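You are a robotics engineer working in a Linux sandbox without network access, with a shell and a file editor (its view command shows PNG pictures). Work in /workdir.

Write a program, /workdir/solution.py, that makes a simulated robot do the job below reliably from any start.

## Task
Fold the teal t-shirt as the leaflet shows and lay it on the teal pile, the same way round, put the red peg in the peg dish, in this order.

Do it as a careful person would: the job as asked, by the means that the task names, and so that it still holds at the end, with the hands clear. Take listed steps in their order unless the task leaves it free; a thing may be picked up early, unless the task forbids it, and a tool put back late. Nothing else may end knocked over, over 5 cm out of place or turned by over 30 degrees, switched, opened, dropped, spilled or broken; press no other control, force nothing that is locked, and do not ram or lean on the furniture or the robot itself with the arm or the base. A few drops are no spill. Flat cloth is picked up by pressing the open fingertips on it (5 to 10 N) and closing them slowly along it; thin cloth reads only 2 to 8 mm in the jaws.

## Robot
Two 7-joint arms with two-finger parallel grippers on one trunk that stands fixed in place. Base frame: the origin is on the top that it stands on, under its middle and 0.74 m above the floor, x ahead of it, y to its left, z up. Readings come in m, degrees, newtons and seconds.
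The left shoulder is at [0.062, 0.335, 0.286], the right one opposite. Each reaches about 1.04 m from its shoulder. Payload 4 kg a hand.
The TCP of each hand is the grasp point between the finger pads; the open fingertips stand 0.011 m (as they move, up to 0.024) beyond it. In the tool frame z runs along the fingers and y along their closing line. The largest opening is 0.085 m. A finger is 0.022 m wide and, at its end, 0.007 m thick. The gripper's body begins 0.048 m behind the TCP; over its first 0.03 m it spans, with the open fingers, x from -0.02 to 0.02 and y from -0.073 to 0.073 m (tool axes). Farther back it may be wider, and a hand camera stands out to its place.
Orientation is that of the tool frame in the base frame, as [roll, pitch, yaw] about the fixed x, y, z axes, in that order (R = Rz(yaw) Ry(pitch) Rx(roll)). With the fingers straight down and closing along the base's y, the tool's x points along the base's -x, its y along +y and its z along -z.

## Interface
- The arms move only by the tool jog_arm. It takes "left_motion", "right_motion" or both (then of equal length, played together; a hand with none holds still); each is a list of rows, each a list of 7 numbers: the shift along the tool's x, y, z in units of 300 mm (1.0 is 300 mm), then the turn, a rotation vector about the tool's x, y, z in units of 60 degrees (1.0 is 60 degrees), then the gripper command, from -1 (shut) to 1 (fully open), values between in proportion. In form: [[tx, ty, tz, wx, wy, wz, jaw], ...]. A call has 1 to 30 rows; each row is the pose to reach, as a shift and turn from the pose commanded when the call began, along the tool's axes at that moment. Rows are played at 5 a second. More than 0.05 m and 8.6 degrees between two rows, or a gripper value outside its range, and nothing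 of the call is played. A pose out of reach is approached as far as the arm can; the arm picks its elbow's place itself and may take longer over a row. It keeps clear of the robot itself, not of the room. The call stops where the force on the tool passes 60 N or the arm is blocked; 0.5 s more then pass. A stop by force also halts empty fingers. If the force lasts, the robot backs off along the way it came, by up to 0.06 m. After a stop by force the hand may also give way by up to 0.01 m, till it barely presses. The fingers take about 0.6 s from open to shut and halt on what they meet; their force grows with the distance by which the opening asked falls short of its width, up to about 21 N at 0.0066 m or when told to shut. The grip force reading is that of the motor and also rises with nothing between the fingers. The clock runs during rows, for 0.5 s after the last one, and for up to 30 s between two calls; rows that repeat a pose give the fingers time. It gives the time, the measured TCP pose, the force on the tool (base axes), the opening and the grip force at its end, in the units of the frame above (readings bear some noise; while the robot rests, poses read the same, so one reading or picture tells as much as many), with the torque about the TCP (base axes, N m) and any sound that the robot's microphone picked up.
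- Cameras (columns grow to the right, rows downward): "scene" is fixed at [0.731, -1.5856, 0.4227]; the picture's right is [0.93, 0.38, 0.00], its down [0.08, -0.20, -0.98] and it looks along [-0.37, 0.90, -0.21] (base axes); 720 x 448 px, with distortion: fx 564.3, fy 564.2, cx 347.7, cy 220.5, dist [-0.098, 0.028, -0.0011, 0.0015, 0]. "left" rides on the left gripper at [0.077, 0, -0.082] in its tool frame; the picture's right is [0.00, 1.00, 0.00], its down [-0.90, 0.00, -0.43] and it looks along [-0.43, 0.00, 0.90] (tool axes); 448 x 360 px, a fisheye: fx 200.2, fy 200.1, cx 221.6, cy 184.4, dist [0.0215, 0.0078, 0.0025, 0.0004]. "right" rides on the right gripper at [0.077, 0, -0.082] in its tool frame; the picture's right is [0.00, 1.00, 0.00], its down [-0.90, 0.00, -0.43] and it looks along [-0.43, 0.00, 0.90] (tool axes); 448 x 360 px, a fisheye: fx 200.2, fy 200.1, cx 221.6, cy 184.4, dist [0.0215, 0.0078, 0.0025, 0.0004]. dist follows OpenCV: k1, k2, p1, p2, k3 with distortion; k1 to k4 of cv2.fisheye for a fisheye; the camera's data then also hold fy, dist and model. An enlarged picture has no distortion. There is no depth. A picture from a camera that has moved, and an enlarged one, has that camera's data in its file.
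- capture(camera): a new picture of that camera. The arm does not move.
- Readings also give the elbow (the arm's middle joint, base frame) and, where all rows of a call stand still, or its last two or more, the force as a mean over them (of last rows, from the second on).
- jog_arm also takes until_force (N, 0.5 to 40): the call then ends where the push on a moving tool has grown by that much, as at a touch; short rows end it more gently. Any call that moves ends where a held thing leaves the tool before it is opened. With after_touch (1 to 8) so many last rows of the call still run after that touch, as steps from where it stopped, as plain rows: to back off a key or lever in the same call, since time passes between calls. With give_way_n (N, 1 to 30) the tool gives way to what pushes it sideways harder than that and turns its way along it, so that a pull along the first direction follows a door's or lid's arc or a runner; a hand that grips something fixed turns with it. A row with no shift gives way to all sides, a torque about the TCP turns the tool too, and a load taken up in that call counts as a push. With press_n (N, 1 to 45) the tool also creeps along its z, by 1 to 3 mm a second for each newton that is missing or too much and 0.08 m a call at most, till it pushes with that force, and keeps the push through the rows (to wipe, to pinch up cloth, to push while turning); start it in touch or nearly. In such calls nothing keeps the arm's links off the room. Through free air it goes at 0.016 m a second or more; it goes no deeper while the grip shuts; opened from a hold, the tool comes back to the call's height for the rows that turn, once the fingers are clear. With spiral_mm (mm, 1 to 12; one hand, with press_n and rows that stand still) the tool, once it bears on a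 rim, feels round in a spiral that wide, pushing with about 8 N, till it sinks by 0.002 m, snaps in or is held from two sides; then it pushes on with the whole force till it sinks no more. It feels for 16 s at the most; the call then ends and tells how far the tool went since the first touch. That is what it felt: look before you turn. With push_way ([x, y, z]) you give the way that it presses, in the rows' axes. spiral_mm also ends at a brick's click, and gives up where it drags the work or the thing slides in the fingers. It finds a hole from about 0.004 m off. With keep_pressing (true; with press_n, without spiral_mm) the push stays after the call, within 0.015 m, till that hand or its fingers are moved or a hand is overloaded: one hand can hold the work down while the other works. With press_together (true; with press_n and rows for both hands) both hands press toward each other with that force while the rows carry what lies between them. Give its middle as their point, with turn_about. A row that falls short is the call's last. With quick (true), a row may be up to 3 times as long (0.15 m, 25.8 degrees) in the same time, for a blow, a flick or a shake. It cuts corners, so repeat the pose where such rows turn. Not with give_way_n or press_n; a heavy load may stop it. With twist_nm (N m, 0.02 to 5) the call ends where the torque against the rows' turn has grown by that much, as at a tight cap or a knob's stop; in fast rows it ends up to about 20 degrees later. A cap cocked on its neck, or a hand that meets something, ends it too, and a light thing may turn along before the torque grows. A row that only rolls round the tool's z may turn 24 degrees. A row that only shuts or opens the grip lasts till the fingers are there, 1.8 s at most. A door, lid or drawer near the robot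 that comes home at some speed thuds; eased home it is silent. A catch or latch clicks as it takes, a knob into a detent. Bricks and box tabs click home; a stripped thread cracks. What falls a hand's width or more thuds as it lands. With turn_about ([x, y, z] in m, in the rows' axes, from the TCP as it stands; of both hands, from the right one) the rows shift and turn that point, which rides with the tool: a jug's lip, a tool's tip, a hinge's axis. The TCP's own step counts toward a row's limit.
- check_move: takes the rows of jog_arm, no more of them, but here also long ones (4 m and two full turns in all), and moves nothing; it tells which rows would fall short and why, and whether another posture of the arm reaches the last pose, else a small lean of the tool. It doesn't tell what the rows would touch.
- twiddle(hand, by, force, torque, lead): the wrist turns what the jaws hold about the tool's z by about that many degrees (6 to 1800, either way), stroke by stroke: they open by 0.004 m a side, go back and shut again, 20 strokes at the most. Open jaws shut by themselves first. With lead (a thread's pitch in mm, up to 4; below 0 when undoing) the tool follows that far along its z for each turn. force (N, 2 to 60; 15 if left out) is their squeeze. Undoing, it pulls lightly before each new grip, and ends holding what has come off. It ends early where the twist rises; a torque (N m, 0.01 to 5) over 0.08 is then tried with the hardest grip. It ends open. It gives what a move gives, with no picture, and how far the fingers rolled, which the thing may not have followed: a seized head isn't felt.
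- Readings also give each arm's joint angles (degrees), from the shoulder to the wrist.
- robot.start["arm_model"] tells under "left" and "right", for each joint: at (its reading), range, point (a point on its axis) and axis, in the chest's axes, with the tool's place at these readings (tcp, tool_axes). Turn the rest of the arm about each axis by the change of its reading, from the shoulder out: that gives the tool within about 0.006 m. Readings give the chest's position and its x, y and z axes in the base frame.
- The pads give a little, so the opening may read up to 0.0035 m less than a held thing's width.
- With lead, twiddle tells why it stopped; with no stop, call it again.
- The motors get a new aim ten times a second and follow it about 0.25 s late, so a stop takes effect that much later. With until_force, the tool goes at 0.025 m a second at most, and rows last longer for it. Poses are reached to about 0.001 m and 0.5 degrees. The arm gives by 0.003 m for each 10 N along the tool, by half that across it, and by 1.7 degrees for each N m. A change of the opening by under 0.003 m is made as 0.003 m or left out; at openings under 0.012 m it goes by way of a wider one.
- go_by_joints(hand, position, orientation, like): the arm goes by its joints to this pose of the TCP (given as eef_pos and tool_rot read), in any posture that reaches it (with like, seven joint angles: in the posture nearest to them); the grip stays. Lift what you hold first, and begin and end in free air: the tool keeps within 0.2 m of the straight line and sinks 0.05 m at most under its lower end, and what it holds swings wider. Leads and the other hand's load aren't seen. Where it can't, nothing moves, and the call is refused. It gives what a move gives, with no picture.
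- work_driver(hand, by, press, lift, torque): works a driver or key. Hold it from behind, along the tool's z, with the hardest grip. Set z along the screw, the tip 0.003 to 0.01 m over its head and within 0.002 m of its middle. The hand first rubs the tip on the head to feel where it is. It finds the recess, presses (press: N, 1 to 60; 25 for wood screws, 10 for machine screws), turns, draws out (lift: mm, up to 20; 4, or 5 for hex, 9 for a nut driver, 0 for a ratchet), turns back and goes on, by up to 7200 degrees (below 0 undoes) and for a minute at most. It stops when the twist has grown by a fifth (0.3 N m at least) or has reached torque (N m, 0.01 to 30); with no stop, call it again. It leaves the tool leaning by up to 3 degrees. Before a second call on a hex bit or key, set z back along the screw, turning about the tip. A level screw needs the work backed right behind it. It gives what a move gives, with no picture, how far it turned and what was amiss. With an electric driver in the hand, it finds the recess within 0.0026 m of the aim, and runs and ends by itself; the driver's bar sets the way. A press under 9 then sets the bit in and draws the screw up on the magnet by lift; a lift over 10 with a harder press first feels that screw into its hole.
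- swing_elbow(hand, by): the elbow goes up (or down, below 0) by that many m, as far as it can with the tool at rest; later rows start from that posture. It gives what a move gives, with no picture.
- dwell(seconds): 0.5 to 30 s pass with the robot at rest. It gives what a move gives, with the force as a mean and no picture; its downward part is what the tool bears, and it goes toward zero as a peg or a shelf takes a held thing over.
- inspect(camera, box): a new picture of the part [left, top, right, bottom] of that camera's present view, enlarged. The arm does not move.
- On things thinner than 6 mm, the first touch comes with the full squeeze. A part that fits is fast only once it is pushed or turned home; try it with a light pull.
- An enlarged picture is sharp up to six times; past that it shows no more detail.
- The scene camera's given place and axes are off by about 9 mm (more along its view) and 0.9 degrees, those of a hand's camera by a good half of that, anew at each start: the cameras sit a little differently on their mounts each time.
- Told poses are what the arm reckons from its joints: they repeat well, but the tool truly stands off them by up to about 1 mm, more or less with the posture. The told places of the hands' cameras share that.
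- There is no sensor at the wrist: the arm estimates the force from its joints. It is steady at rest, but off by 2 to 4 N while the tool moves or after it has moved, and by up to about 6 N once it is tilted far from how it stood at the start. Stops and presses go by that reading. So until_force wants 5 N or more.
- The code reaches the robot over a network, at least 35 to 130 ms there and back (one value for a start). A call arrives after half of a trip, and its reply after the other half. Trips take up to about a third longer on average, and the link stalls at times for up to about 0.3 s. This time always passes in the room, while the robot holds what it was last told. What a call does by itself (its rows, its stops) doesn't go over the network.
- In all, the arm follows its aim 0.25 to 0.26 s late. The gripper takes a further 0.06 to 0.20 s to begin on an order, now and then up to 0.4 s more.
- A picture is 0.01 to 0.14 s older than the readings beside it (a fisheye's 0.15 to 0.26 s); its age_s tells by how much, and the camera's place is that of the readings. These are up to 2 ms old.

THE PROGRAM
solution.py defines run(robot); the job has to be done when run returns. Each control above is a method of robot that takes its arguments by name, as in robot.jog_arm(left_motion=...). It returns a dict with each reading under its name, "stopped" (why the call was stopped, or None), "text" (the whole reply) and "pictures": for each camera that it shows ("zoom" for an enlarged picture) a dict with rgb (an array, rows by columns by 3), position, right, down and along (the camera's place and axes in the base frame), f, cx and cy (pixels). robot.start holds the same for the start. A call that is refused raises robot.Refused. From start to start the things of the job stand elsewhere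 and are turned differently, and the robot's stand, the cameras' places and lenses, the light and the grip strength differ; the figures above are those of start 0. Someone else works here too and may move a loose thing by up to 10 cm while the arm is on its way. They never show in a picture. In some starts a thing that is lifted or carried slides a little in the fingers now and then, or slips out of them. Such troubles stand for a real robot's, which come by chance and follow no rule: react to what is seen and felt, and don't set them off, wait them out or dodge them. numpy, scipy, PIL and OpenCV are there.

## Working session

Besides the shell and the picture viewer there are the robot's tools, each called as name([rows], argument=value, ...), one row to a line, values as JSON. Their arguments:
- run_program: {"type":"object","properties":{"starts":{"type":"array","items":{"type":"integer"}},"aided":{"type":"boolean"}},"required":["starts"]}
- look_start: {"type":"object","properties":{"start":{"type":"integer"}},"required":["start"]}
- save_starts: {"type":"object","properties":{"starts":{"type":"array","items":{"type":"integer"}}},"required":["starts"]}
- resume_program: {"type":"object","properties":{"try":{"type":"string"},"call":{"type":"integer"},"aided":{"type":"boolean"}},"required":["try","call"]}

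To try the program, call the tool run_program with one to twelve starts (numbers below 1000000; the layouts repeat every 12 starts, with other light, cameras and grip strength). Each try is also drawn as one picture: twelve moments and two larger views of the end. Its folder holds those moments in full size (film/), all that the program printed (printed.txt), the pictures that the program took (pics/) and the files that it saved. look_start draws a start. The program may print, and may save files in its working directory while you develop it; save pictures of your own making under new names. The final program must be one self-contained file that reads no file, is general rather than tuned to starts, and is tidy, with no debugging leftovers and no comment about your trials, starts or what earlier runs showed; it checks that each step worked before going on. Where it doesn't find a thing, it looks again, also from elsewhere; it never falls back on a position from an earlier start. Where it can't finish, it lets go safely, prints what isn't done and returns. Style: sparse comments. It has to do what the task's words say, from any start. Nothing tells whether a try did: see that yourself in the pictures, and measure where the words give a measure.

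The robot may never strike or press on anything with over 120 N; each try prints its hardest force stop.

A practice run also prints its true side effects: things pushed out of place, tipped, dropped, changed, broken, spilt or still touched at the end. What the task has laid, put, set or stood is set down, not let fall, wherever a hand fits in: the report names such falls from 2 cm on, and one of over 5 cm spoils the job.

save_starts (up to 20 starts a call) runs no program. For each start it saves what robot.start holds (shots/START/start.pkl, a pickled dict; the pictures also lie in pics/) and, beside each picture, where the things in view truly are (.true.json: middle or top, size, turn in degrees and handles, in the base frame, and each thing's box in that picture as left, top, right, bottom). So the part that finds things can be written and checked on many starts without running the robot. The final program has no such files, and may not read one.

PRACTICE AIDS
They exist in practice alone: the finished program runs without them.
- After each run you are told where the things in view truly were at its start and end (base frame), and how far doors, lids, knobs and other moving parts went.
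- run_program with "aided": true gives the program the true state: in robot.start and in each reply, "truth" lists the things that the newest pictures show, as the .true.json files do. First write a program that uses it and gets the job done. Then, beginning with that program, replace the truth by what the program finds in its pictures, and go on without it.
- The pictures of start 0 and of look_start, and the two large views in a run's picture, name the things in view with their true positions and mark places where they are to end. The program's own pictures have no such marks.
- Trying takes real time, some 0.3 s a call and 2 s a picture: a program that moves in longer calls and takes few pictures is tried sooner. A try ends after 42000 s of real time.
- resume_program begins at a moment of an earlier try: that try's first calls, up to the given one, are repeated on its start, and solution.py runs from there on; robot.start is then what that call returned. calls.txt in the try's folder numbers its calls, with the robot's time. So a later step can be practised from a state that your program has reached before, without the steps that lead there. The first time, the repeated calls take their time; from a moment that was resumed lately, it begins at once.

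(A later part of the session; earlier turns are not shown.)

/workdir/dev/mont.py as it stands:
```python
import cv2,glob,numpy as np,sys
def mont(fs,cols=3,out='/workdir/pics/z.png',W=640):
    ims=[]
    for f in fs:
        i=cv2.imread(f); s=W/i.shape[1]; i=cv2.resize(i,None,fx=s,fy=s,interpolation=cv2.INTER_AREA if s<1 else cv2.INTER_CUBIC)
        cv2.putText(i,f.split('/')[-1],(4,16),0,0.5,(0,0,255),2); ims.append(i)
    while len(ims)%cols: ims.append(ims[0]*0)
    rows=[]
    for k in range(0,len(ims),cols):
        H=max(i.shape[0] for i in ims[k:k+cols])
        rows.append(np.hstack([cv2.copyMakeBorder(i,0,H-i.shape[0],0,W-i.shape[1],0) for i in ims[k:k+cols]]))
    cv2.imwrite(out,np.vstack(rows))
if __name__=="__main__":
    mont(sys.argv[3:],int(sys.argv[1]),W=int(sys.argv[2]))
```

run_program(starts=[0,1,2,3,4,5,6,7,8,9,10,11], aided=true)

```text
start 0: the program ran to its end; ended at 24 s after 14 calls; force stops 0; side effects: none; picture: runs/007_start0/film.png
truly, at the start (base frame, m): teal t-shirt middle [0.366, -0.292, 0.002], its own corners (two of the hem, then the upper outer ends) [[0.581, -0.48, 0.002], [0.612, -0.149, -0.001], [0.275, -0.031, 0.003], [0.228, -0.533, 0.003]], the middle of its top edge [0.164, -0.273, 0.002], 100% lying open; red peg middle [0.178, 0.017, 0.008], turned 166.0 degrees; peg dish middle [0.071, 0.179, 0.018], turned 102.0 degrees; folded teal t-shirt middle [0.396, 0.166, 0.031], turned 101.0 degrees; washing basket middle [0.39, -0.71, 0.03], turned 90.0 degrees; folded teal t-shirt middle [0.385, 0.153, 0.01], turned 99.0 degrees
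truly, at the end (base frame, m): teal t-shirt middle [0.373, -0.189, 0.005], its own corners (two of the hem, then the upper outer ends) [[0.587, -0.353, 0.002], [0.608, -0.131, 0.0], [0.273, -0.16, 0.001], [0.233, -0.399, 0.002]], the middle of its top edge [0.178, -0.138, 0.002], 78% lying open; red peg middle [0.178, 0.017, 0.008], turned 166.0 degrees; peg dish middle [0.071, 0.179, 0.018], turned 102.0 degrees; folded teal t-shirt middle [0.396, 0.166, 0.031], turned 101.0 degrees; folded teal t-shirt middle [0.385, 0.153, 0.01], turned 99.0 degrees
variant 0
real 1131.2772295475006

start 1: the program ran to its end; ended at 17 s after 13 calls; force stops 0; side effects: none; picture: runs/007_start1/film.png
truly, at the start (base frame, m): teal t-shirt middle [0.36, -0.309, 0.002], its own corners (two of the hem, then the upper outer ends) [[0.593, -0.473, 0.002], [0.59, -0.14, 0.002], [0.243, -0.058, 0.003], [0.248, -0.563, 0.003]], the middle of its top edge [0.157, -0.311, 0.002], 100% lying open; red peg middle [0.248, 0.06, 0.008], turned 9.0 degrees; peg dish middle [0.181, 0.198, 0.018], turned -110.0 degrees; folded teal t-shirt middle [0.459, 0.154, 0.031], turned 90.0 degrees; folded teal t-shirt middle [0.449, 0.151, 0.01], turned 87.0 degrees; washing basket middle [0.39, -0.71, 0.03], turned 90.0 degrees
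truly, at the end (base frame, m): teal t-shirt middle [0.365, -0.316, 0.004], its own corners (two of the hem, then the upper outer ends) [[0.596, -0.469, 0.002], [0.586, -0.24, 0.021], [0.282, -0.076, 0.002], [0.251, -0.561, 0.002]], the middle of its top edge [0.16, -0.309, 0.002], 94% lying open; red peg middle [0.248, 0.06, 0.008], turned 9.0 degrees; peg dish middle [0.181, 0.198, 0.018], turned -110.0 degrees; folded teal t-shirt middle [0.459, 0.154, 0.031], turned 90.0 degrees; folded teal t-shirt middle [0.449, 0.151, 0.01], turned 87.0 degrees
variant 1
real 684.5071482658386

start 2: the program ran to its end; ended at 28 s after 14 calls; force stops 0; side effects: none; picture: runs/007_start2/film.png
truly, at the start (base frame, m): teal t-shirt middle [0.35, -0.302, 0.002], its own corners (two of the hem, then the upper outer ends) [[0.584, -0.465, 0.002], [0.578, -0.132, 0.002], [0.231, -0.052, 0.003], [0.239, -0.556, 0.003]], the middle of its top edge [0.147, -0.306, 0.002], 100% lying open; red peg middle [0.135, -0.026, 0.008], turned -19.0 degrees; peg dish middle [0.163, 0.155, 0.018], turned 121.0 degrees; folded teal t-shirt middle [0.42, 0.159, 0.031], turned 116.0 degrees; folded teal t-shirt middle [0.413, 0.154, 0.01], turned 113.0 degrees; washing basket middle [0.39, -0.71, 0.03], turned 90.0 degrees
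truly, at the end (base frame, m): teal t-shirt middle [0.349, -0.206, 0.005], its own corners (two of the hem, then the upper outer ends) [[0.587, -0.335, 0.003], [0.567, -0.118, 0.002], [0.247, -0.185, 0.001], [0.242, -0.433, 0.002]], the middle of its top edge [0.15, -0.187, 0.002], 81% lying open; red peg middle [0.135, -0.026, 0.008], turned -19.0 degrees; peg dish middle [0.163, 0.155, 0.018], turned 121.0 degrees; folded teal t-shirt middle [0.42, 0.159, 0.031], turned 116.0 degrees; folded teal t-shirt middle [0.413, 0.154, 0.01], turned 113.0 degrees
variant 2
real 1290.746212720871

start 3: the program ran to its end; ended at 16 s after 13 calls; force stops 0; side effects: none; picture: runs/007_start3/film.png
truly, at the start (base frame, m): teal t-shirt middle [0.358, -0.275, 0.002], its own corners (two of the hem, then the upper outer ends) [[0.583, -0.45, 0.002], [0.595, -0.117, 0.002], [0.253, -0.019, 0.002], [0.234, -0.523, 0.003]], the middle of its top edge [0.155, -0.267, 0.002], 100% lying open; red peg middle [0.165, 0.018, 0.008], turned 167.0 degrees; peg dish middle [0.098, 0.151, 0.018], turned 89.0 degrees; folded teal t-shirt middle [0.429, 0.189, 0.031], turned 95.0 degrees; washing basket middle [0.39, -0.71, 0.03], turned 90.0 degrees; folded teal t-shirt middle [0.417, 0.182, 0.01], turned 92.0 degrees
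truly, at the end (base frame, m): teal t-shirt middle [0.359, -0.273, 0.002], its own corners (two of the hem, then the upper outer ends) [[0.587, -0.444, 0.002], [0.591, -0.112, 0.004], [0.253, -0.019, 0.002], [0.238, -0.522, 0.002]], the middle of its top edge [0.156, -0.267, 0.002], 100% lying open; red peg middle [0.165, 0.018, 0.008], turned 167.0 degrees; peg dish middle [0.098, 0.151, 0.018], turned 89.0 degrees; folded teal t-shirt middle [0.429, 0.189, 0.031], turned 95.0 degrees; folded teal t-shirt middle [0.417, 0.182, 0.01], turned 92.0 degrees
variant 3
real 423.42415165901184

start 4: the program ran to its end; ended at 16 s after 13 calls; force stops 0; side effects: none; picture: runs/007_start4/film.png
truly, at the start (base frame, m): teal t-shirt middle [0.345, -0.292, 0.002], its own corners (two of the hem, then the upper outer ends) [[0.574, -0.461, 0.002], [0.578, -0.128, 0.002], [0.233, -0.038, 0.003], [0.227, -0.543, 0.003]], the middle of its top edge [0.142, -0.289, 0.002], 100% lying open; red peg middle [0.086, -0.051, 0.008], turned -90.0 degrees; peg dish middle [0.068, 0.19, 0.018], turned 79.0 degrees; washing basket middle [0.39, -0.71, 0.03], turned 90.0 degrees; folded teal t-shirt middle [0.387, 0.129, 0.031], turned 68.0 degrees; folded teal t-shirt middle [0.378, 0.125, 0.01], turned 66.0 degrees
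truly, at the end (base frame, m): teal t-shirt middle [0.349, -0.288, 0.002], its own corners (two of the hem, then the upper outer ends) [[0.582, -0.452, 0.002], [0.576, -0.126, 0.002], [0.233, -0.038, 0.002], [0.235, -0.54, 0.002]], the middle of its top edge [0.146, -0.288, 0.002], 100% lying open; red peg middle [0.086, -0.051, 0.008], turned -90.0 degrees; peg dish middle [0.068, 0.19, 0.018], turned 79.0 degrees; folded teal t-shirt middle [0.387, 0.129, 0.031], turned 68.0 degrees; folded teal t-shirt middle [0.378, 0.125, 0.01], turned 66.0 degrees
variant 4
real 386.1516230106354

start 5: the program ran to its end; ended at 18 s after 13 calls; force stops 0; side effects: none; picture: runs/007_start5/film.png
truly, at the start (base frame, m): teal t-shirt middle [0.352, -0.29, 0.002], its own corners (two of the hem, then the upper outer ends) [[0.571, -0.472, 0.002], [0.594, -0.139, 0.002], [0.255, -0.03, 0.003], [0.22, -0.534, 0.003]], the middle of its top edge [0.149, -0.276, 0.002], 100% lying open; red peg middle [0.313, 0.0, 0.008], turned -156.0 degrees; peg dish middle [0.103, 0.147, 0.018], turned 175.0 degrees; folded teal t-shirt middle [0.413, 0.186, 0.031], turned 90.0 degrees; folded teal t-shirt middle [0.403, 0.183, 0.01], turned 88.0 degrees; washing basket middle [0.39, -0.71, 0.03], turned 90.0 degrees
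truly, at the end (base frame, m): teal t-shirt middle [0.361, -0.298, 0.004], its own corners (two of the hem, then the upper outer ends) [[0.577, -0.469, 0.002], [0.546, -0.25, 0.015], [0.308, -0.052, 0.003], [0.224, -0.527, 0.002]], the middle of its top edge [0.159, -0.267, 0.002], 90% lying open; red peg middle [0.313, 0.0, 0.008], turned -156.0 degrees; peg dish middle [0.103, 0.147, 0.018], turned 175.0 degrees; folded teal t-shirt middle [0.413, 0.186, 0.031], turned 90.0 degrees; folded teal t-shirt middle [0.403, 0.183, 0.01], turned 88.0 degrees
variant 5
real 823.3495788574219

start 6: the program ran to its end; ended at 13 s after 13 calls; force stops 0; side effects: none; picture: runs/007_start6/film.png
truly, at the start (base frame, m): teal t-shirt middle [0.35, -0.308, 0.002], its own corners (two of the hem, then the upper outer ends) [[0.585, -0.47, 0.002], [0.578, -0.137, 0.002], [0.23, -0.058, 0.003], [0.24, -0.563, 0.003]], the middle of its top edge [0.147, -0.312, 0.002], 100% lying open; red peg middle [0.225, 0.048, 0.008], turned 59.0 degrees; peg dish middle [0.199, 0.234, 0.018], turned -22.0 degrees; folded teal t-shirt middle [0.445, 0.158, 0.031], turned 93.0 degrees; folded teal t-shirt middle [0.433, 0.152, 0.01], turned 91.0 degrees
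truly, at the end (base frame, m): teal t-shirt middle [0.352, -0.306, 0.002], its own corners (two of the hem, then the upper outer ends) [[0.588, -0.466, 0.002], [0.577, -0.134, 0.004], [0.23, -0.058, 0.003], [0.244, -0.561, 0.002]], the middle of its top edge [0.149, -0.311, 0.002], 100% lying open; red peg middle [0.225, 0.048, 0.008], turned 59.0 degrees; peg dish middle [0.199, 0.234, 0.018], turned -22.0 degrees; folded teal t-shirt middle [0.445, 0.158, 0.031], turned 93.0 degrees; folded teal t-shirt middle [0.433, 0.152, 0.01], turned 91.0 degrees
variant 6
real 416.88848996162415

start 7: the program ran to its end; ended at 15 s after 13 calls; force stops 0; side effects: none; picture: runs/007_start7/film.png
truly, at the start (base frame, m): teal t-shirt middle [0.345, -0.269, 0.002], its own corners (two of the hem, then the upper outer ends) [[0.574, -0.439, 0.002], [0.579, -0.106, 0.002], [0.234, -0.015, 0.003], [0.226, -0.519, 0.003]], the middle of its top edge [0.142, -0.266, 0.002], 100% lying open; red peg middle [0.047, 0.095, 0.008], turned 101.0 degrees; peg dish middle [0.22, 0.175, 0.018], turned 90.0 degrees; folded teal t-shirt middle [0.446, 0.162, 0.031], turned 98.0 degrees; folded teal t-shirt middle [0.435, 0.153, 0.01], turned 95.0 degrees; washing basket middle [0.39, -0.71, 0.03], turned 90.0 degrees
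truly, at the end (base frame, m): teal t-shirt middle [0.349, -0.276, 0.004], its own corners (two of the hem, then the upper outer ends) [[0.576, -0.436, 0.002], [0.572, -0.198, 0.02], [0.27, -0.032, 0.002], [0.228, -0.518, 0.002]], the middle of its top edge [0.145, -0.264, 0.002], 93% lying open; red peg middle [0.047, 0.095, 0.008], turned 101.0 degrees; peg dish middle [0.22, 0.175, 0.018], turned 90.0 degrees; folded teal t-shirt middle [0.446, 0.162, 0.031], turned 98.0 degrees; folded teal t-shirt middle [0.435, 0.153, 0.01], turned 95.0 degrees
variant 7
real 648.4684410095215

start 8: the program ran to its end; ended at 19 s after 12 calls; force stops 0; side effects: none; picture: runs/007_start8/film.png
truly, at the start (base frame, m): teal t-shirt middle [0.344, -0.289, 0.002], its own corners (two of the hem, then the upper outer ends) [[0.576, -0.455, 0.002], [0.575, -0.122, 0.002], [0.229, -0.037, 0.003], [0.229, -0.542, 0.003]], the middle of its top edge [0.141, -0.289, 0.002], 100% lying open; red peg middle [0.152, 0.009, 0.008], turned -81.0 degrees; peg dish middle [0.055, 0.164, 0.018], turned 47.0 degrees; folded teal t-shirt middle [0.421, 0.088, 0.031], turned 76.0 degrees; folded teal t-shirt middle [0.412, 0.088, 0.01], turned 73.0 degrees; washing basket middle [0.39, -0.71, 0.03], turned 90.0 degrees
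truly, at the end (base frame, m): teal t-shirt middle [0.346, -0.301, 0.005], its own corners (two of the hem, then the upper outer ends) [[0.577, -0.453, 0.002], [0.56, -0.249, 0.025], [0.24, -0.126, 0.001], [0.23, -0.538, 0.002]], the middle of its top edge [0.145, -0.284, 0.002], 87% lying open; red peg middle [0.152, 0.009, 0.008], turned -81.0 degrees; peg dish middle [0.055, 0.164, 0.018], turned 47.0 degrees; folded teal t-shirt middle [0.421, 0.088, 0.031], turned 76.0 degrees; folded teal t-shirt middle [0.412, 0.088, 0.01], turned 73.0 degrees
variant 8
real 1155.450439453125

start 9: the program ran to its end; ended at 28 s after 13 calls; force stops 0; side effects: none; picture: runs/007_start9/film.png
truly, at the start (base frame, m): teal t-shirt middle [0.344, -0.261, 0.002], its own corners (two of the hem, then the upper outer ends) [[0.571, -0.433, 0.002], [0.579, -0.1, 0.002], [0.235, -0.006, 0.003], [0.223, -0.51, 0.003]], the middle of its top edge [0.141, -0.256, 0.002], 100% lying open; red peg middle [0.307, -0.002, 0.008], turned 155.0 degrees; peg dish middle [0.086, 0.128, 0.018], turned -4.0 degrees; folded teal t-shirt middle [0.44, 0.178, 0.031], turned 84.0 degrees; folded teal t-shirt middle [0.43, 0.181, 0.01], turned 81.0 degrees; washing basket middle [0.39, -0.71, 0.03], turned 90.0 degrees
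truly, at the end (base frame, m): teal t-shirt middle [0.345, -0.257, 0.002], its own corners (two of the hem, then the upper outer ends) [[0.572, -0.428, 0.002], [0.576, -0.096, 0.003], [0.239, -0.014, 0.001], [0.224, -0.506, 0.003]], the middle of its top edge [0.143, -0.252, 0.002], 100% lying open; red peg middle [0.307, -0.002, 0.008], turned 155.0 degrees; peg dish middle [0.086, 0.128, 0.018], turned -4.0 degrees; folded teal t-shirt middle [0.44, 0.178, 0.031], turned 84.0 degrees; folded teal t-shirt middle [0.43, 0.181, 0.01], turned 81.0 degrees
variant 9
time_s: 9.9
left_eef_pos: [0.301, -0.0, 0.1998]
left_tool_rot: [180.0, 0.0, 180.0]
left_ft_force: [-0.8, -0.5, 0.5]
left_moment: [0.28, 0.04, 0.0]
left_width: 0.0853
left_gripper_force: 0.2
left_joint angles: [43.8, 21.0, -13.3, 102.5, 5.6, 57.2, 120.7]
left_elbow: [0.1721, 0.2312, 0.679]
right_eef_pos: [0.5001, -0.2506, 0.2001]
right_tool_rot: [179.9, 0.0, -0.2]
right_ft_force: [0.5, -1.2, 0.7]
right_moment: [-0.15, -0.03, 0.1]
right_width: 0.0853
right_gripper_force: 0.0
right_joint angles: [-29.7, 43.5, -70.1, 94.1, 42.6, 73.5, -48.7]
right_elbow: [0.303, -0.4791, 0.5951]
chest position: [-0.0, 0.0001, 0.2858]
chest axes: [[1.0, 0.0, 0.0], [0.0, 1.0, 0.0], [0.0, 0.0, 1.0]]
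real 464.62408113479614

start 10: the program ran to its end; ended at 16 s after 10 calls; force stops 0; side effects: child tee is still touched; picture: runs/007_start10/film.png
truly, at the start (base frame, m): teal t-shirt middle [0.35, -0.287, 0.002], its own corners (two of the hem, then the upper outer ends) [[0.58, -0.455, 0.002], [0.583, -0.123, 0.002], [0.237, -0.034, 0.003], [0.233, -0.538, 0.003]], the middle of its top edge [0.147, -0.285, 0.002], 100% lying open; red peg middle [0.097, -0.041, 0.008], turned 148.0 degrees; peg dish middle [0.17, 0.187, 0.018], turned -64.0 degrees; washing basket middle [0.39, -0.71, 0.03], turned 90.0 degrees; folded teal t-shirt middle [0.423, 0.194, 0.031], turned 77.0 degrees; folded teal t-shirt middle [0.413, 0.195, 0.01], turned 74.0 degrees
truly, at the end (base frame, m): teal t-shirt middle [0.478, -0.249, 0.021], its own corners (two of the hem, then the upper outer ends) [[0.334, -0.407, 0.093], [0.329, -0.086, 0.087], [0.58, -0.052, 0.006], [0.555, -0.429, 0.001]], the middle of its top edge [0.616, -0.248, -0.062], 69% lying open; red peg middle [0.097, -0.041, 0.008], turned 148.0 degrees; peg dish middle [0.17, 0.187, 0.018], turned -64.0 degrees; folded teal t-shirt middle [0.423, 0.194, 0.031], turned 77.0 degrees; folded teal t-shirt middle [0.413, 0.195, 0.01], turned 74.0 degrees; washing basket middle [0.39, -0.71, 0.03], turned 90.0 degrees; leaflet middle [0.033, -0.626, 0.133], turned 92.0 degrees
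variant 10
real 979.3190200328827

start 11: the program ran to its end; ended at 17 s after 10 calls; force stops 0; side effects: child tee is still touched; picture: runs/007_start11/film.png
truly, at the start (base frame, m): teal t-shirt middle [0.363, -0.275, 0.002], its own corners (two of the hem, then the upper outer ends) [[0.588, -0.45, 0.002], [0.6, -0.117, 0.002], [0.258, -0.019, 0.003], [0.239, -0.523, 0.003]], the middle of its top edge [0.16, -0.267, 0.002], 100% lying open; red peg middle [0.109, -0.014, 0.008], turned 178.0 degrees; peg dish middle [0.166, 0.169, 0.018], turned 99.0 degrees; folded teal t-shirt middle [0.433, 0.152, 0.031], turned 107.0 degrees; folded teal t-shirt middle [0.423, 0.14, 0.01], turned 104.0 degrees; washing basket middle [0.39, -0.71, 0.03], turned 90.0 degrees
truly, at the end (base frame, m): teal t-shirt middle [0.477, -0.249, 0.022], its own corners (two of the hem, then the upper outer ends) [[0.352, -0.399, 0.091], [0.344, -0.125, 0.072], [0.594, -0.082, 0.018], [0.604, -0.412, 0.015]], the middle of its top edge [0.616, -0.247, -0.065], 63% lying open; red peg middle [0.109, -0.014, 0.008], turned 178.0 degrees; peg dish middle [0.166, 0.169, 0.018], turned 99.0 degrees; folded teal t-shirt middle [0.423, 0.14, 0.01], turned 104.0 degrees; folded teal t-shirt middle [0.433, 0.152, 0.031], turned 107.0 degrees; washing basket middle [0.39, -0.71, 0.03], turned 90.0 degrees; leaflet middle [0.021, -0.657, 0.133], turned 90.0 degrees
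variant 11
real 1020.435476064682
```

```bash
cd /workdir; for d in runs/007*; do echo $d $(stat -c %y $d/solution.py | cut -c12-19) $(stat -c %y $d/film.png | cut -c12-19); done; ls runs/007_start0
```

```text
runs/007_start0 12:31:26 00:00:00
runs/007_start1 12:31:27 00:00:00
runs/007_start10 12:31:23 00:00:00
runs/007_start11 12:32:23 00:00:00
runs/007_start2 12:32:23 00:00:00
runs/007_start3 12:32:23 00:00:00
runs/007_start4 12:31:26 00:00:00
runs/007_start5 12:32:18 00:00:00
runs/007_start6 12:31:24 00:00:00
runs/007_start7 12:31:26 00:00:00
runs/007_start8 12:32:23 00:00:00
runs/007_start9 12:32:22 00:00:00
calls.txt
film
film.png
log.txt
pics
printed.txt
solution.py
```

```bash
cd /workdir; for k in 0 2; do cat runs/007_start$k/log.txt | cut -c1-260; done; python3 dev/mont.py 3 600 $(ls runs/007_start0/pics/*png | tail -n +4) runs/007_start0/film/11* $(ls runs/007_start2/pics/*png | tail -n +4)
```

```text
down t=6.8 | l [ 0.5521 -0.2197  0.0254] [180.  -12.   -5.3] F[ 1.   0.4 -0.3] w=0.0456 g=0.1 el[ 0.28 -0.    0.43] | r [ 0.252  -0.1913  0.0258] [-179.9  -12.1  174.3] F[1.2 1.  0.5] w=0.0456 g=0.8 el[ 0.2  -0.07  0.59] rt=54
shut t=12.1 | l [ 0.5529 -0.2215  0.0269] [179.8 -11.9  -5.7] F[0.1 1.4 7.2] w=0.0034 g=13.2 el[0.28 0.   0.43] | r [ 0.2526 -0.1905  0.0275] [179.5 -11.6 174.7] F[0.4 1.3 7.5] w=0.0034 g=20.4 el[ 0.19 -0.07  0.59] rt=584
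 t=14.6 | l [ 0.5465 -0.2434  0.1836] [-180.   -12.1   -5.4] F[-0.6  0.4 -0.9] w=0.0034 g=13.0 el[0.3  0.01 0.41] | r [ 0.2494 -0.2205  0.2009] [-179.6  -12.2  174.5] F[ 0.1  0.2 -1.3] w=0.0034 g=21.0 el[ 0.06 -0.11  0.65] rt=781
 t=16.8 | l [ 0.5566 -0.1607  0.104 ] [179.9 -12.1  -5.4] F[-1.2  0.1  0.1] w=0.0034 g=13.1 el[0.27 0.04 0.51] | r [ 0.2579 -0.131   0.1032] [-180.   -12.1  174.6] F[ 1.1 -1.3  0.2] w=0.0034 g=20.5 el[ 0.08 -0.02  0.57] rt=926
 t=18.3 | l [ 0.5617 -0.11    0.0346] [-180.   -12.1   -5.4] F[ 0.6 -0.2 -0.2] w=0.0034 g=13.4 el[0.28 0.05 0.51] | r [ 0.2629 -0.0807  0.035 ] [-180.   -12.1  174.6] F[ 0.2 -1.3  0.4] w=0.0034 g=20.7 el[0.09 0.02 0.51] rt=1032
down t=7.0 | l [ 0.5259 -0.2101  0.028 ] [-179.8  -12.     1.1] F[0.3 0.4 0.7] w=0.0283 g=0.1 el[ 0.23 -0.03  0.43] | r [ 0.2251 -0.2142  0.0277] [-179.7  -12.2 -179. ] F[-2.3  2.4  2.8] w=0.028 g=0.0 el[ 0.21 -0.13  0.63] rt=70
shut t=15.9 | l [ 0.525  -0.2098  0.0278] [179.4 -12.    0.9] F[1.  0.1 3.2] w=0.0028 g=12.1 el[ 0.23 -0.02  0.44] | r [ 0.2261 -0.2157  0.0274] [-180.   -11.9 -179.2] F[-2.7  2.3  9.5] w=0.0028 g=36.8 el[ 0.22 -0.14  0.63] rt=933
 t=18.2 | l [ 0.5264 -0.2396  0.2005] [-179.8  -11.9    1.2] F[-0.4  0.  -0.6] w=0.0028 g=11.5 el[0.27 0.   0.44] | r [ 0.2256 -0.2449  0.2008] [ 179.8  -12.1 -179.1] F[ 1.8  2.1 -3.4] w=0.0028 g=36.9 el[ 0.04 -0.23  0.7 ] rt=1074
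 t=20.7 | l [ 0.5247 -0.1487  0.1035] [-179.9  -11.8    0.7] F[ 0.7 -0.1 -2.3] w=0.0028 g=11.6 el[0.22 0.02 0.52] | r [ 0.2239 -0.1542  0.1028] [ 179.8  -12.1 -179.2] F[-1.1  1.  -0.4] w=0.0028 g=36.5 el[ 0.07 -0.06  0.61] rt=1174
 t=22.7 | l [ 0.5234 -0.0998  0.035 ] [179.7 -12.1   1.2] F[1.1 0.5 0.3] w=0.0028 g=11.9 el[0.24 0.03 0.52] | r [ 0.2231 -0.1044  0.0346] [-179.8  -12.2 -178.7] F[-0.1  0.5  1.8] w=0.0028 g=37.2 el[ 0.08 -0.01  0.55] rt=1232
```

View /workdir/pics/z.png

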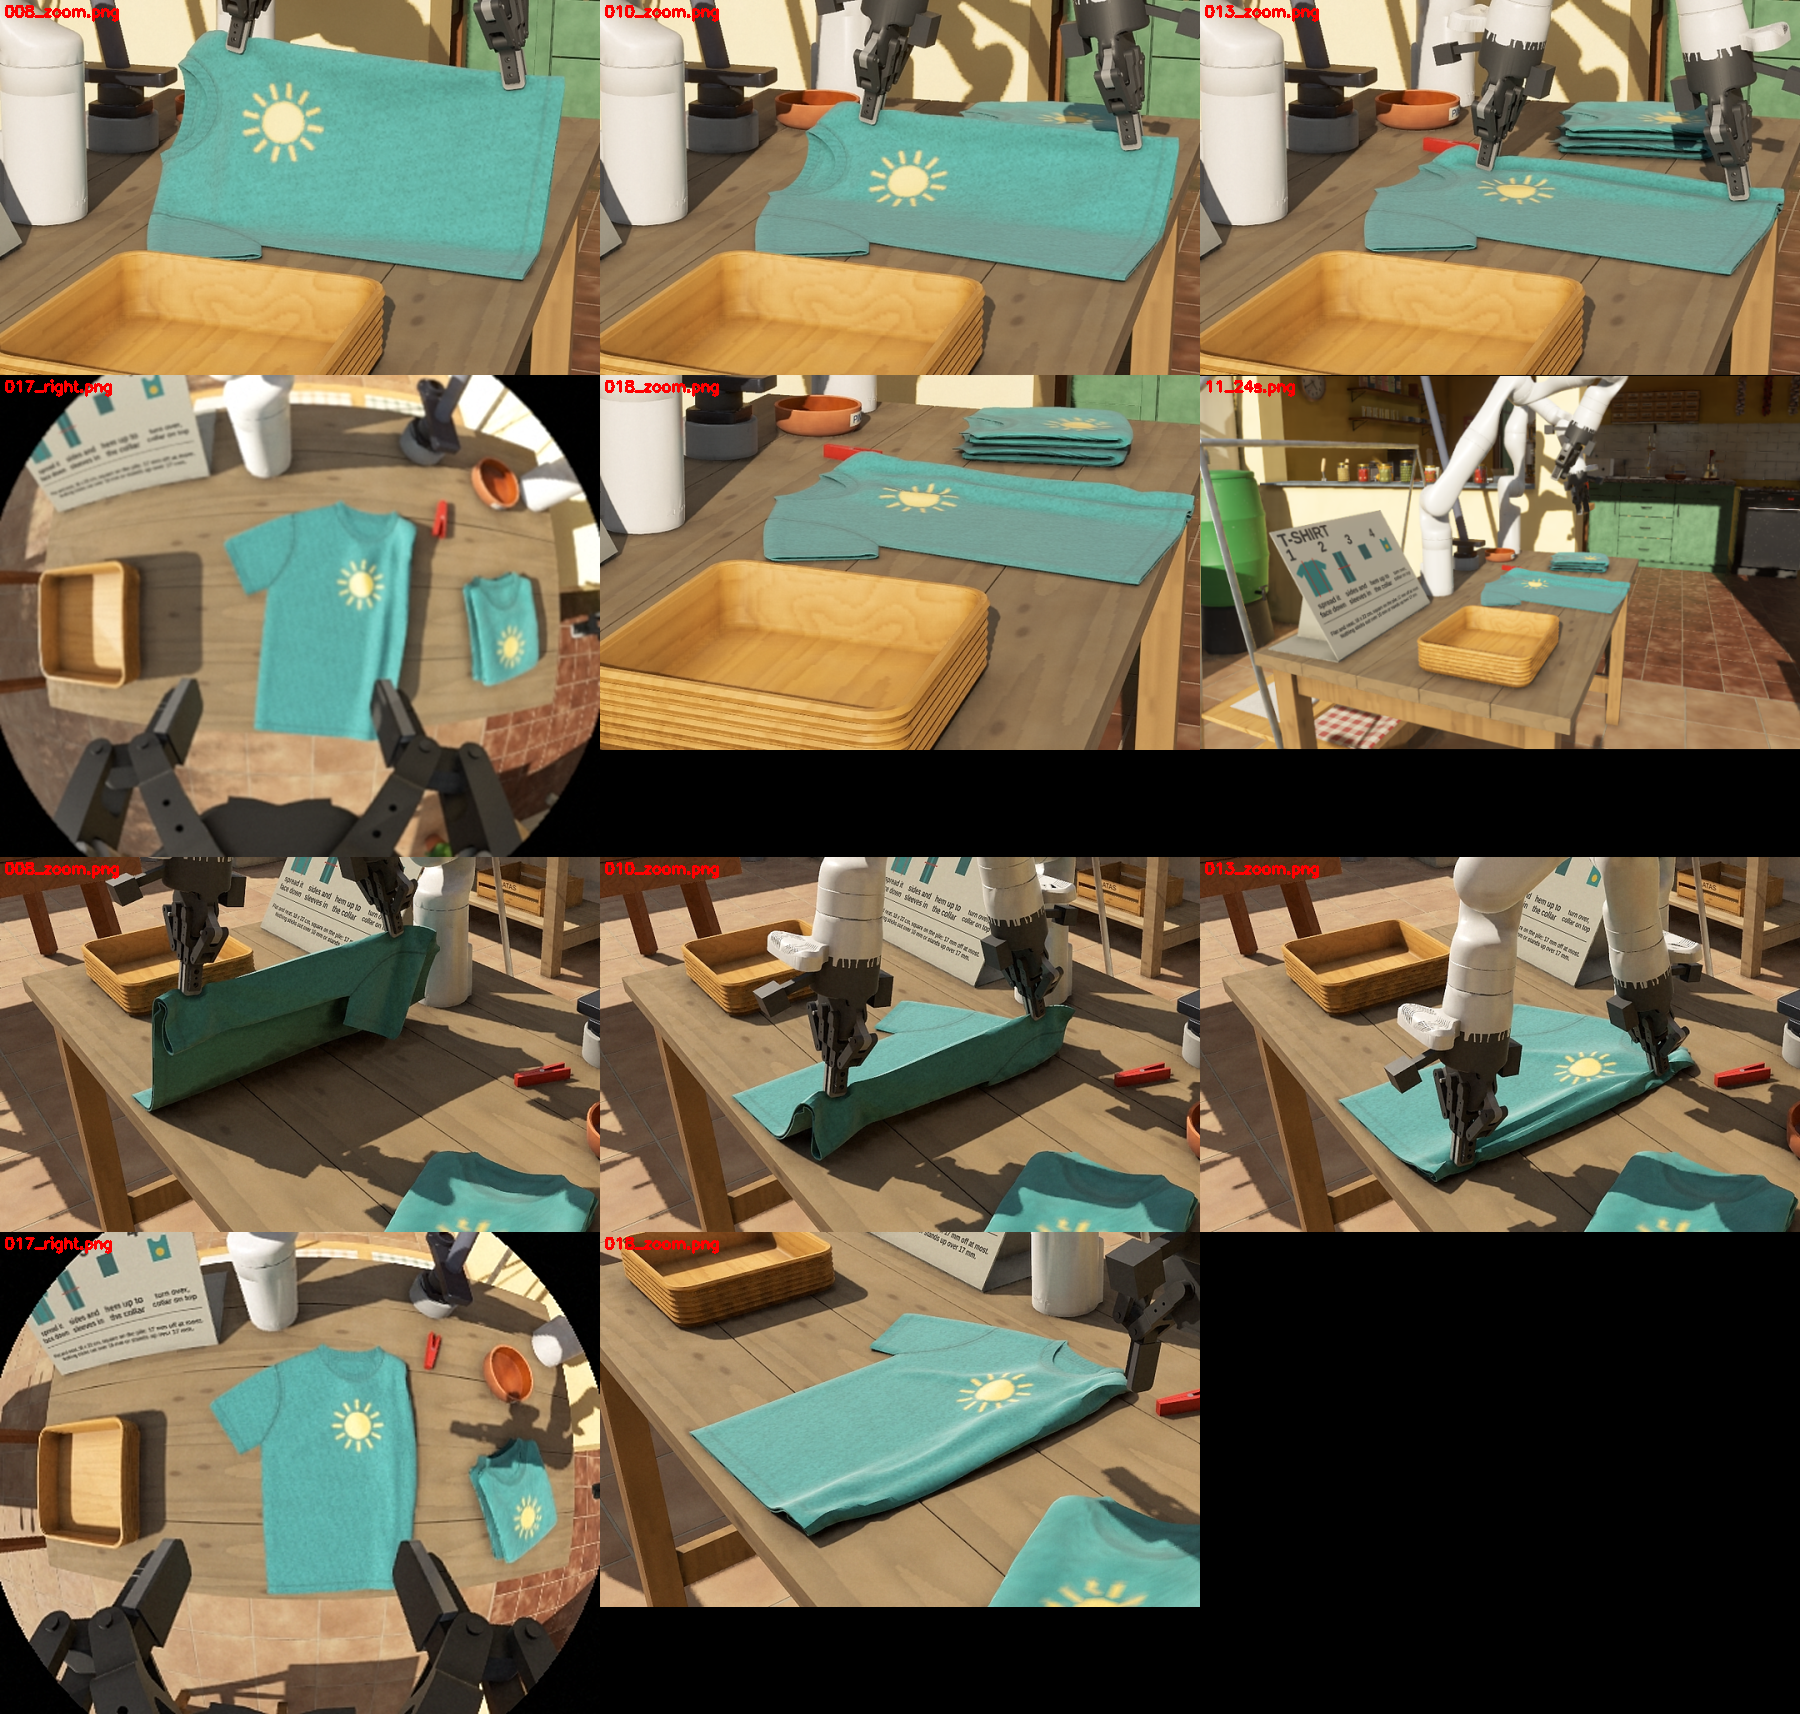

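```bash
cd /workdir; for k in 1 3 4 5 6 7; do echo $k; grep -E "down|shut|over" runs/007_start$k/log.txt | sed -E 's/\| l [^|]*//; s/el\[.*\]//'; done; for k in 8 9 10 11; do echo $k; cat runs/007_start$k/log.txt | sed -E 's/\] \[[^]]*\] F/] F/g'| cut -c1-220;  done; python3 dev/mont.py 5 400 $(for k in 1 5 7; do ls runs/007_start$k/pics/*png | tail -n +4 | head -5; done) $(for k in 3 4 6; do ls runs/007_start$k/pics/*png | tail -n +4 | head -1; done)
```

```text
1
down t=6.8 | r [ 0.5508 -0.1589  0.0255] [ 179.9    0.  -179.3] F[1.2 1.  2.7] w=0.0301 g=0.6  rt=49
shut t=9.4 | r [ 0.5511 -0.1737  0.0263] [ 179.9    0.2 -179.6] F[1.3 1.8 6.8] w=0.0035 g=21.1  rt=304
over t=12.3 | r [ 0.5497 -0.2697  0.0265] [ 135.4   -0.2 -179.4] F[ 1.2 -0.8  0.9] w=0.0032 g=20.8  rt=562
3
down t=7.8 | r [ 0.5562 -0.1286  0.0265] [-179.9    0.4  177.6] F[-0.1 -0.2  4.9] w=0.0208 g=0.9  rt=119
shut t=9.8 | r [ 0.5546 -0.138   0.0264] [-180.     0.   177.8] F[-0.8 -0.3  8. ] w=0.0 g=0.6  rt=305
over t=11.8 | r [ 0.551  -0.2561  0.0284] [134.8  -0.2 177.9] F[ 1.9 -0.5  2.2] w=0.0 g=0.0  rt=369
4
down t=7.5 | r [ 0.5399 -0.1418  0.0273] [174.1   0.  178.9] F[-2.5  1.8  6.7] w=0.0324 g=0.0  rt=51
shut t=10.1 | r [ 0.5402 -0.1613  0.0239] [159.5   0.3 179.6] F[ 1.4  4.2 10.2] w=0.0065 g=3.5  rt=273
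over t=11.2 | r [ 0.5358 -0.1957  0.0571] [151.6  -0.1 179.1] F[ 0.3  2.3 -1.2] w=0.0 g=20.2  rt=350
5
down t=6.8 | r [ 0.554  -0.1495  0.0256] [179.8  -0.2 -94. ] F[-1.   1.3  3.1] w=0.0304 g=0.3  rt=63
shut t=10.3 | r [ 0.5549 -0.1473  0.0263] [-179.6   -0.1  -93.6] F[-0.8  1.9  6.6] w=0.0041 g=15.9  rt=416
over t=12.3 | r [ 0.545  -0.2641  0.0343] [179.8   0.1 -94. ] F[-0.3  2.2  3.9] w=0.0041 g=15.1  rt=693
6
down t=4.8 | r [ 0.5398 -0.1513  0.027 ] [ 176.9    0.6 -178.7] F[-1.5 -0.3  4.1] w=0.0241 g=0.6  rt=51
shut t=7.0 | r [ 0.5411 -0.1633  0.0261] [ 169.6    0.2 -178.8] F[-0.4  2.5  9.8] w=0.0 g=22.8  rt=243
over t=9.0 | r [ 0.5397 -0.2801  0.0263] [ 135.1   -0.2 -178.8] F[-1.3 -1.  -2.3] w=0.0 g=23.7  rt=362
7
down t=5.6 | r [ 0.5398 -0.1306  0.0246] [180.    0.1 179. ] F[0.6 0.2 2.1] w=0.0448 g=0.0  rt=45
shut t=8.9 | r [ 0.5393 -0.1502  0.0263] [179.7   0.2 179.6] F[-1.2  1.6  5.1] w=0.0036 g=34.7  rt=344
over t=10.9 | r [ 0.5371 -0.224   0.0281] [135.3  -0.2 179. ] F[-0.1 -1.3  1.6] w=0.0036 g=35.1  rt=525
8
down t=6.8 | l [ 0.2512 -0.065   0.0265] F[0.5 0.8 1.2] w=0.03 g=0.3 el[0.21 0.1  0.6 ] | r [ 0.5412 -0.1413  0.0265] F[-1.1  0.6  1.8] w=0.03 g=0.0 el[ 0.33 -0.17  0.57] rt=70
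shut t=9.3 | l [ 0.2512 -0.0802  0.0263] F[-0.2  4.1  6.8] w=0.0033 g=14.1 el[0.21 0.09 0.6 ] | r [ 0.5417 -0.1542  0.0262] F[-0.9  1.4  6.6] w=0.0036 g=22.1 el[ 0.33 -0.18  0.57] rt=376
 t=14.1 | l [ 0.2497 -0.1984  0.129 ] F[ 1.4  0.8 -2. ] w=0.0033 g=13.8 el[0.34 0.1  0.5 ] | r [ 0.5398 -0.2074  0.0614] F[-1.1  0.9  0.9] w=0.0036 g=21.4 el[ 0.32 -0.22  0.6 ] rt=910
 t=14.9 | l [ 0.2503 -0.1998  0.1293] F[ 0.7  0.9 -0.7] w=0.0033 g=14.2 el[0.34 0.1  0.5 ] | r [ 0.5406 -0.214   0.0607] F[-1.1 -0.4 -0.5] w=0.0036 g=21.0 el[ 0.32 -0.22  0.6 ] rt=1001
 t=16.2 | l [ 0.2502 -0.2028  0.1272] F[-1.2  1.5 -1. ] w=0.0036 g=3.6 el[0.34 0.09 0.5 ] | r [ 0.5404 -0.2191  0.0571] F[ 0.2 -0.4  0.6] w=0.0045 g=5.8 el[ 0.32 -0.22  0.59] rt=1096
9
down t=13.4 | l [ 0.2563 -0.0304  0.0266] F[0.1 0.2 3. ] w=0.0224 g=0.4 el[0.22 0.12 0.61] | r [ 0.545  -0.1147  0.0266] F[-0.2 -0.1  1.6] w=0.0224 g=0.1 el[ 0.43 -0.37  0.49] rt=98
shut t=15.6 | l [ 0.2568 -0.0411  0.0261] F[0.5 2.6 7.8] w=0.0 g=35.3 el[0.22 0.11 0.61] | r [ 0.5442 -0.1241  0.0261] F[-0.9  1.2  5.9] w=0.0 g=35.8 el[ 0.43 -0.37  0.49] rt=332
 t=18.9 | l [ 0.2515 -0.1911  0.1378] F[-1.4 -0.7 -2. ] w=0.0 g=35.5 el[0.19 0.08 0.6 ] | r [ 0.5425 -0.1845  0.0699] F[0.  0.1 1.1] w=0.0 g=35.3 el[ 0.4  -0.43  0.52] rt=414
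 t=21.0 | l [ 0.2499 -0.2911  0.0374] F[ 1.1 -0.3 -1.6] w=0.0 g=35.4 el[ 0.2  -0.01  0.48] | r [ 0.5417 -0.2213  0.0362] F[-0.6  0.   0.2] w=0.0 g=35.2 el[ 0.4  -0.45  0.5 ] rt=429
 t=24.9 | l [ 0.2499 -0.3203  0.1274] F[ 0.2  0.3 -0.3] w=0.03 g=0.0 el[ 0.25 -0.01  0.45] | r [ 0.5413 -0.2505  0.1283] F[-0.7 -0.2  0.3] w=0.03 g=0.0 el[ 0.35 -0.47  0.55] rt=449
10
down t=5.3 | l [ 0.5613 -0.1474  0.0274] F[-1.2  0.4  2.7] w=0.0353 g=0.1 el[0.35 0.1  0.49] | r [ 0.5582 -0.4242  0.0261] F[-0.5 -0.4  5.4] w=0.0353 g=0.5 el[ 0.37 -0.33  0.57] rt=52
shut t=8.1 | l [ 0.5464 -0.1496  0.0275] F[4.3 0.4 6.3] w=0.0046 g=9.1 el[0.34 0.1  0.5 ] | r [ 0.5432 -0.4238  0.0265] F[ 1.  -2.   6.1] w=0.0035 g=29.2 el[ 0.36 -0.33  0.58] rt=341
 t=11.3 | l [ 0.4375 -0.1089  0.4545] F[ 2.  -1.3  0.4] w=0.0038 g=8.4 el[0.11 0.22 0.69] | r [ 0.438  -0.3855  0.4576] F[ 0.3 -1.7 -0.1] w=0.0035 g=30.3 el[-0.03 -0.35  0.7 ] rt=625
 t=14.5 | l [ 0.4133 -0.1084  0.2319] F[ 1.7 -0.1  0.1] w=0.0038 g=8.3 el[0.14 0.18 0.67] | r [ 0.4119 -0.3856  0.2314] F[ 1.3 -3.9  0.9] w=0.0035 g=30.1 el[ 0.06 -0.34  0.71] rt=866
 t=16.2 | l [ 0.3244 -0.1087  0.1231] F[ 2.   1.4 -0.7] w=0.0035 g=7.2 el[0.24 0.16 0.63] | r [ 0.3243 -0.3857  0.1229] F[-0.3 -1.2  1.4] w=0.0032 g=29.8 el[ 0.21 -0.31  0.68] rt=973
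11
down t=5.7 | l [ 0.5765 -0.1767  0.0279] F[ 0.1  0.  -0.3] w=0.0351 g=0.0 el[0.34 0.07 0.46] | r [ 0.5686 -0.3825  0.0268] F[0.4 0.4 6.5] w=0.0348 g=0.4 el[ 0.37 -0.29  0.56] rt=60
shut t=8.6 | l [ 0.5614 -0.1784  0.0278] F[1.8 1.5 6.3] w=0.0027 g=43.7 el[0.34 0.07 0.47] | r [ 0.5529 -0.3821  0.0276] F[ 3.6 -1.   6.6] w=0.0036 g=28.0 el[ 0.36 -0.29  0.57] rt=360
 t=12.0 | l [ 0.4411 -0.1444  0.4554] F[ 0.8 -0.7 -0.9] w=0.0024 g=43.9 el[0.11 0.18 0.68] | r [ 0.4387 -0.3511  0.4589] F[1.  1.2 0.2] w=0.0036 g=27.2 el[-0.03 -0.38  0.7 ] rt=670
 t=15.3 | l [ 0.4122 -0.1434  0.2312] F[ 1.1 -0.2 -0.3] w=0.0024 g=44.1 el[0.13 0.15 0.66] | r [ 0.4119 -0.3501  0.2316] F[2.  0.5 0.7] w=0.0036 g=27.6 el[ 0.05 -0.34  0.71] rt=903
 t=17.2 | l [ 0.3244 -0.1439  0.1234] F[ 0.2  0.1 -0.1] w=0.0024 g=43.9 el[0.22 0.12 0.62] | r [ 0.3236 -0.3507  0.1236] F[1.5 0.  2. ] w=0.0033 g=27.0 el[ 0.2  -0.29  0.68] rt=1011
```

View /workdir/pics/z.png

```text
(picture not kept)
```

```bash
cd /workdir; python3 -c "
import sys,glob; sys.path.insert(0,'dev'); from mont import mont
mont(sum([sorted(glob.glob(f'runs/007_start{k}/pics/*png'))[3:] for k in (8,10,11)],[]),4,'pics/z2.png',480)"
```

```text
(no output)
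```

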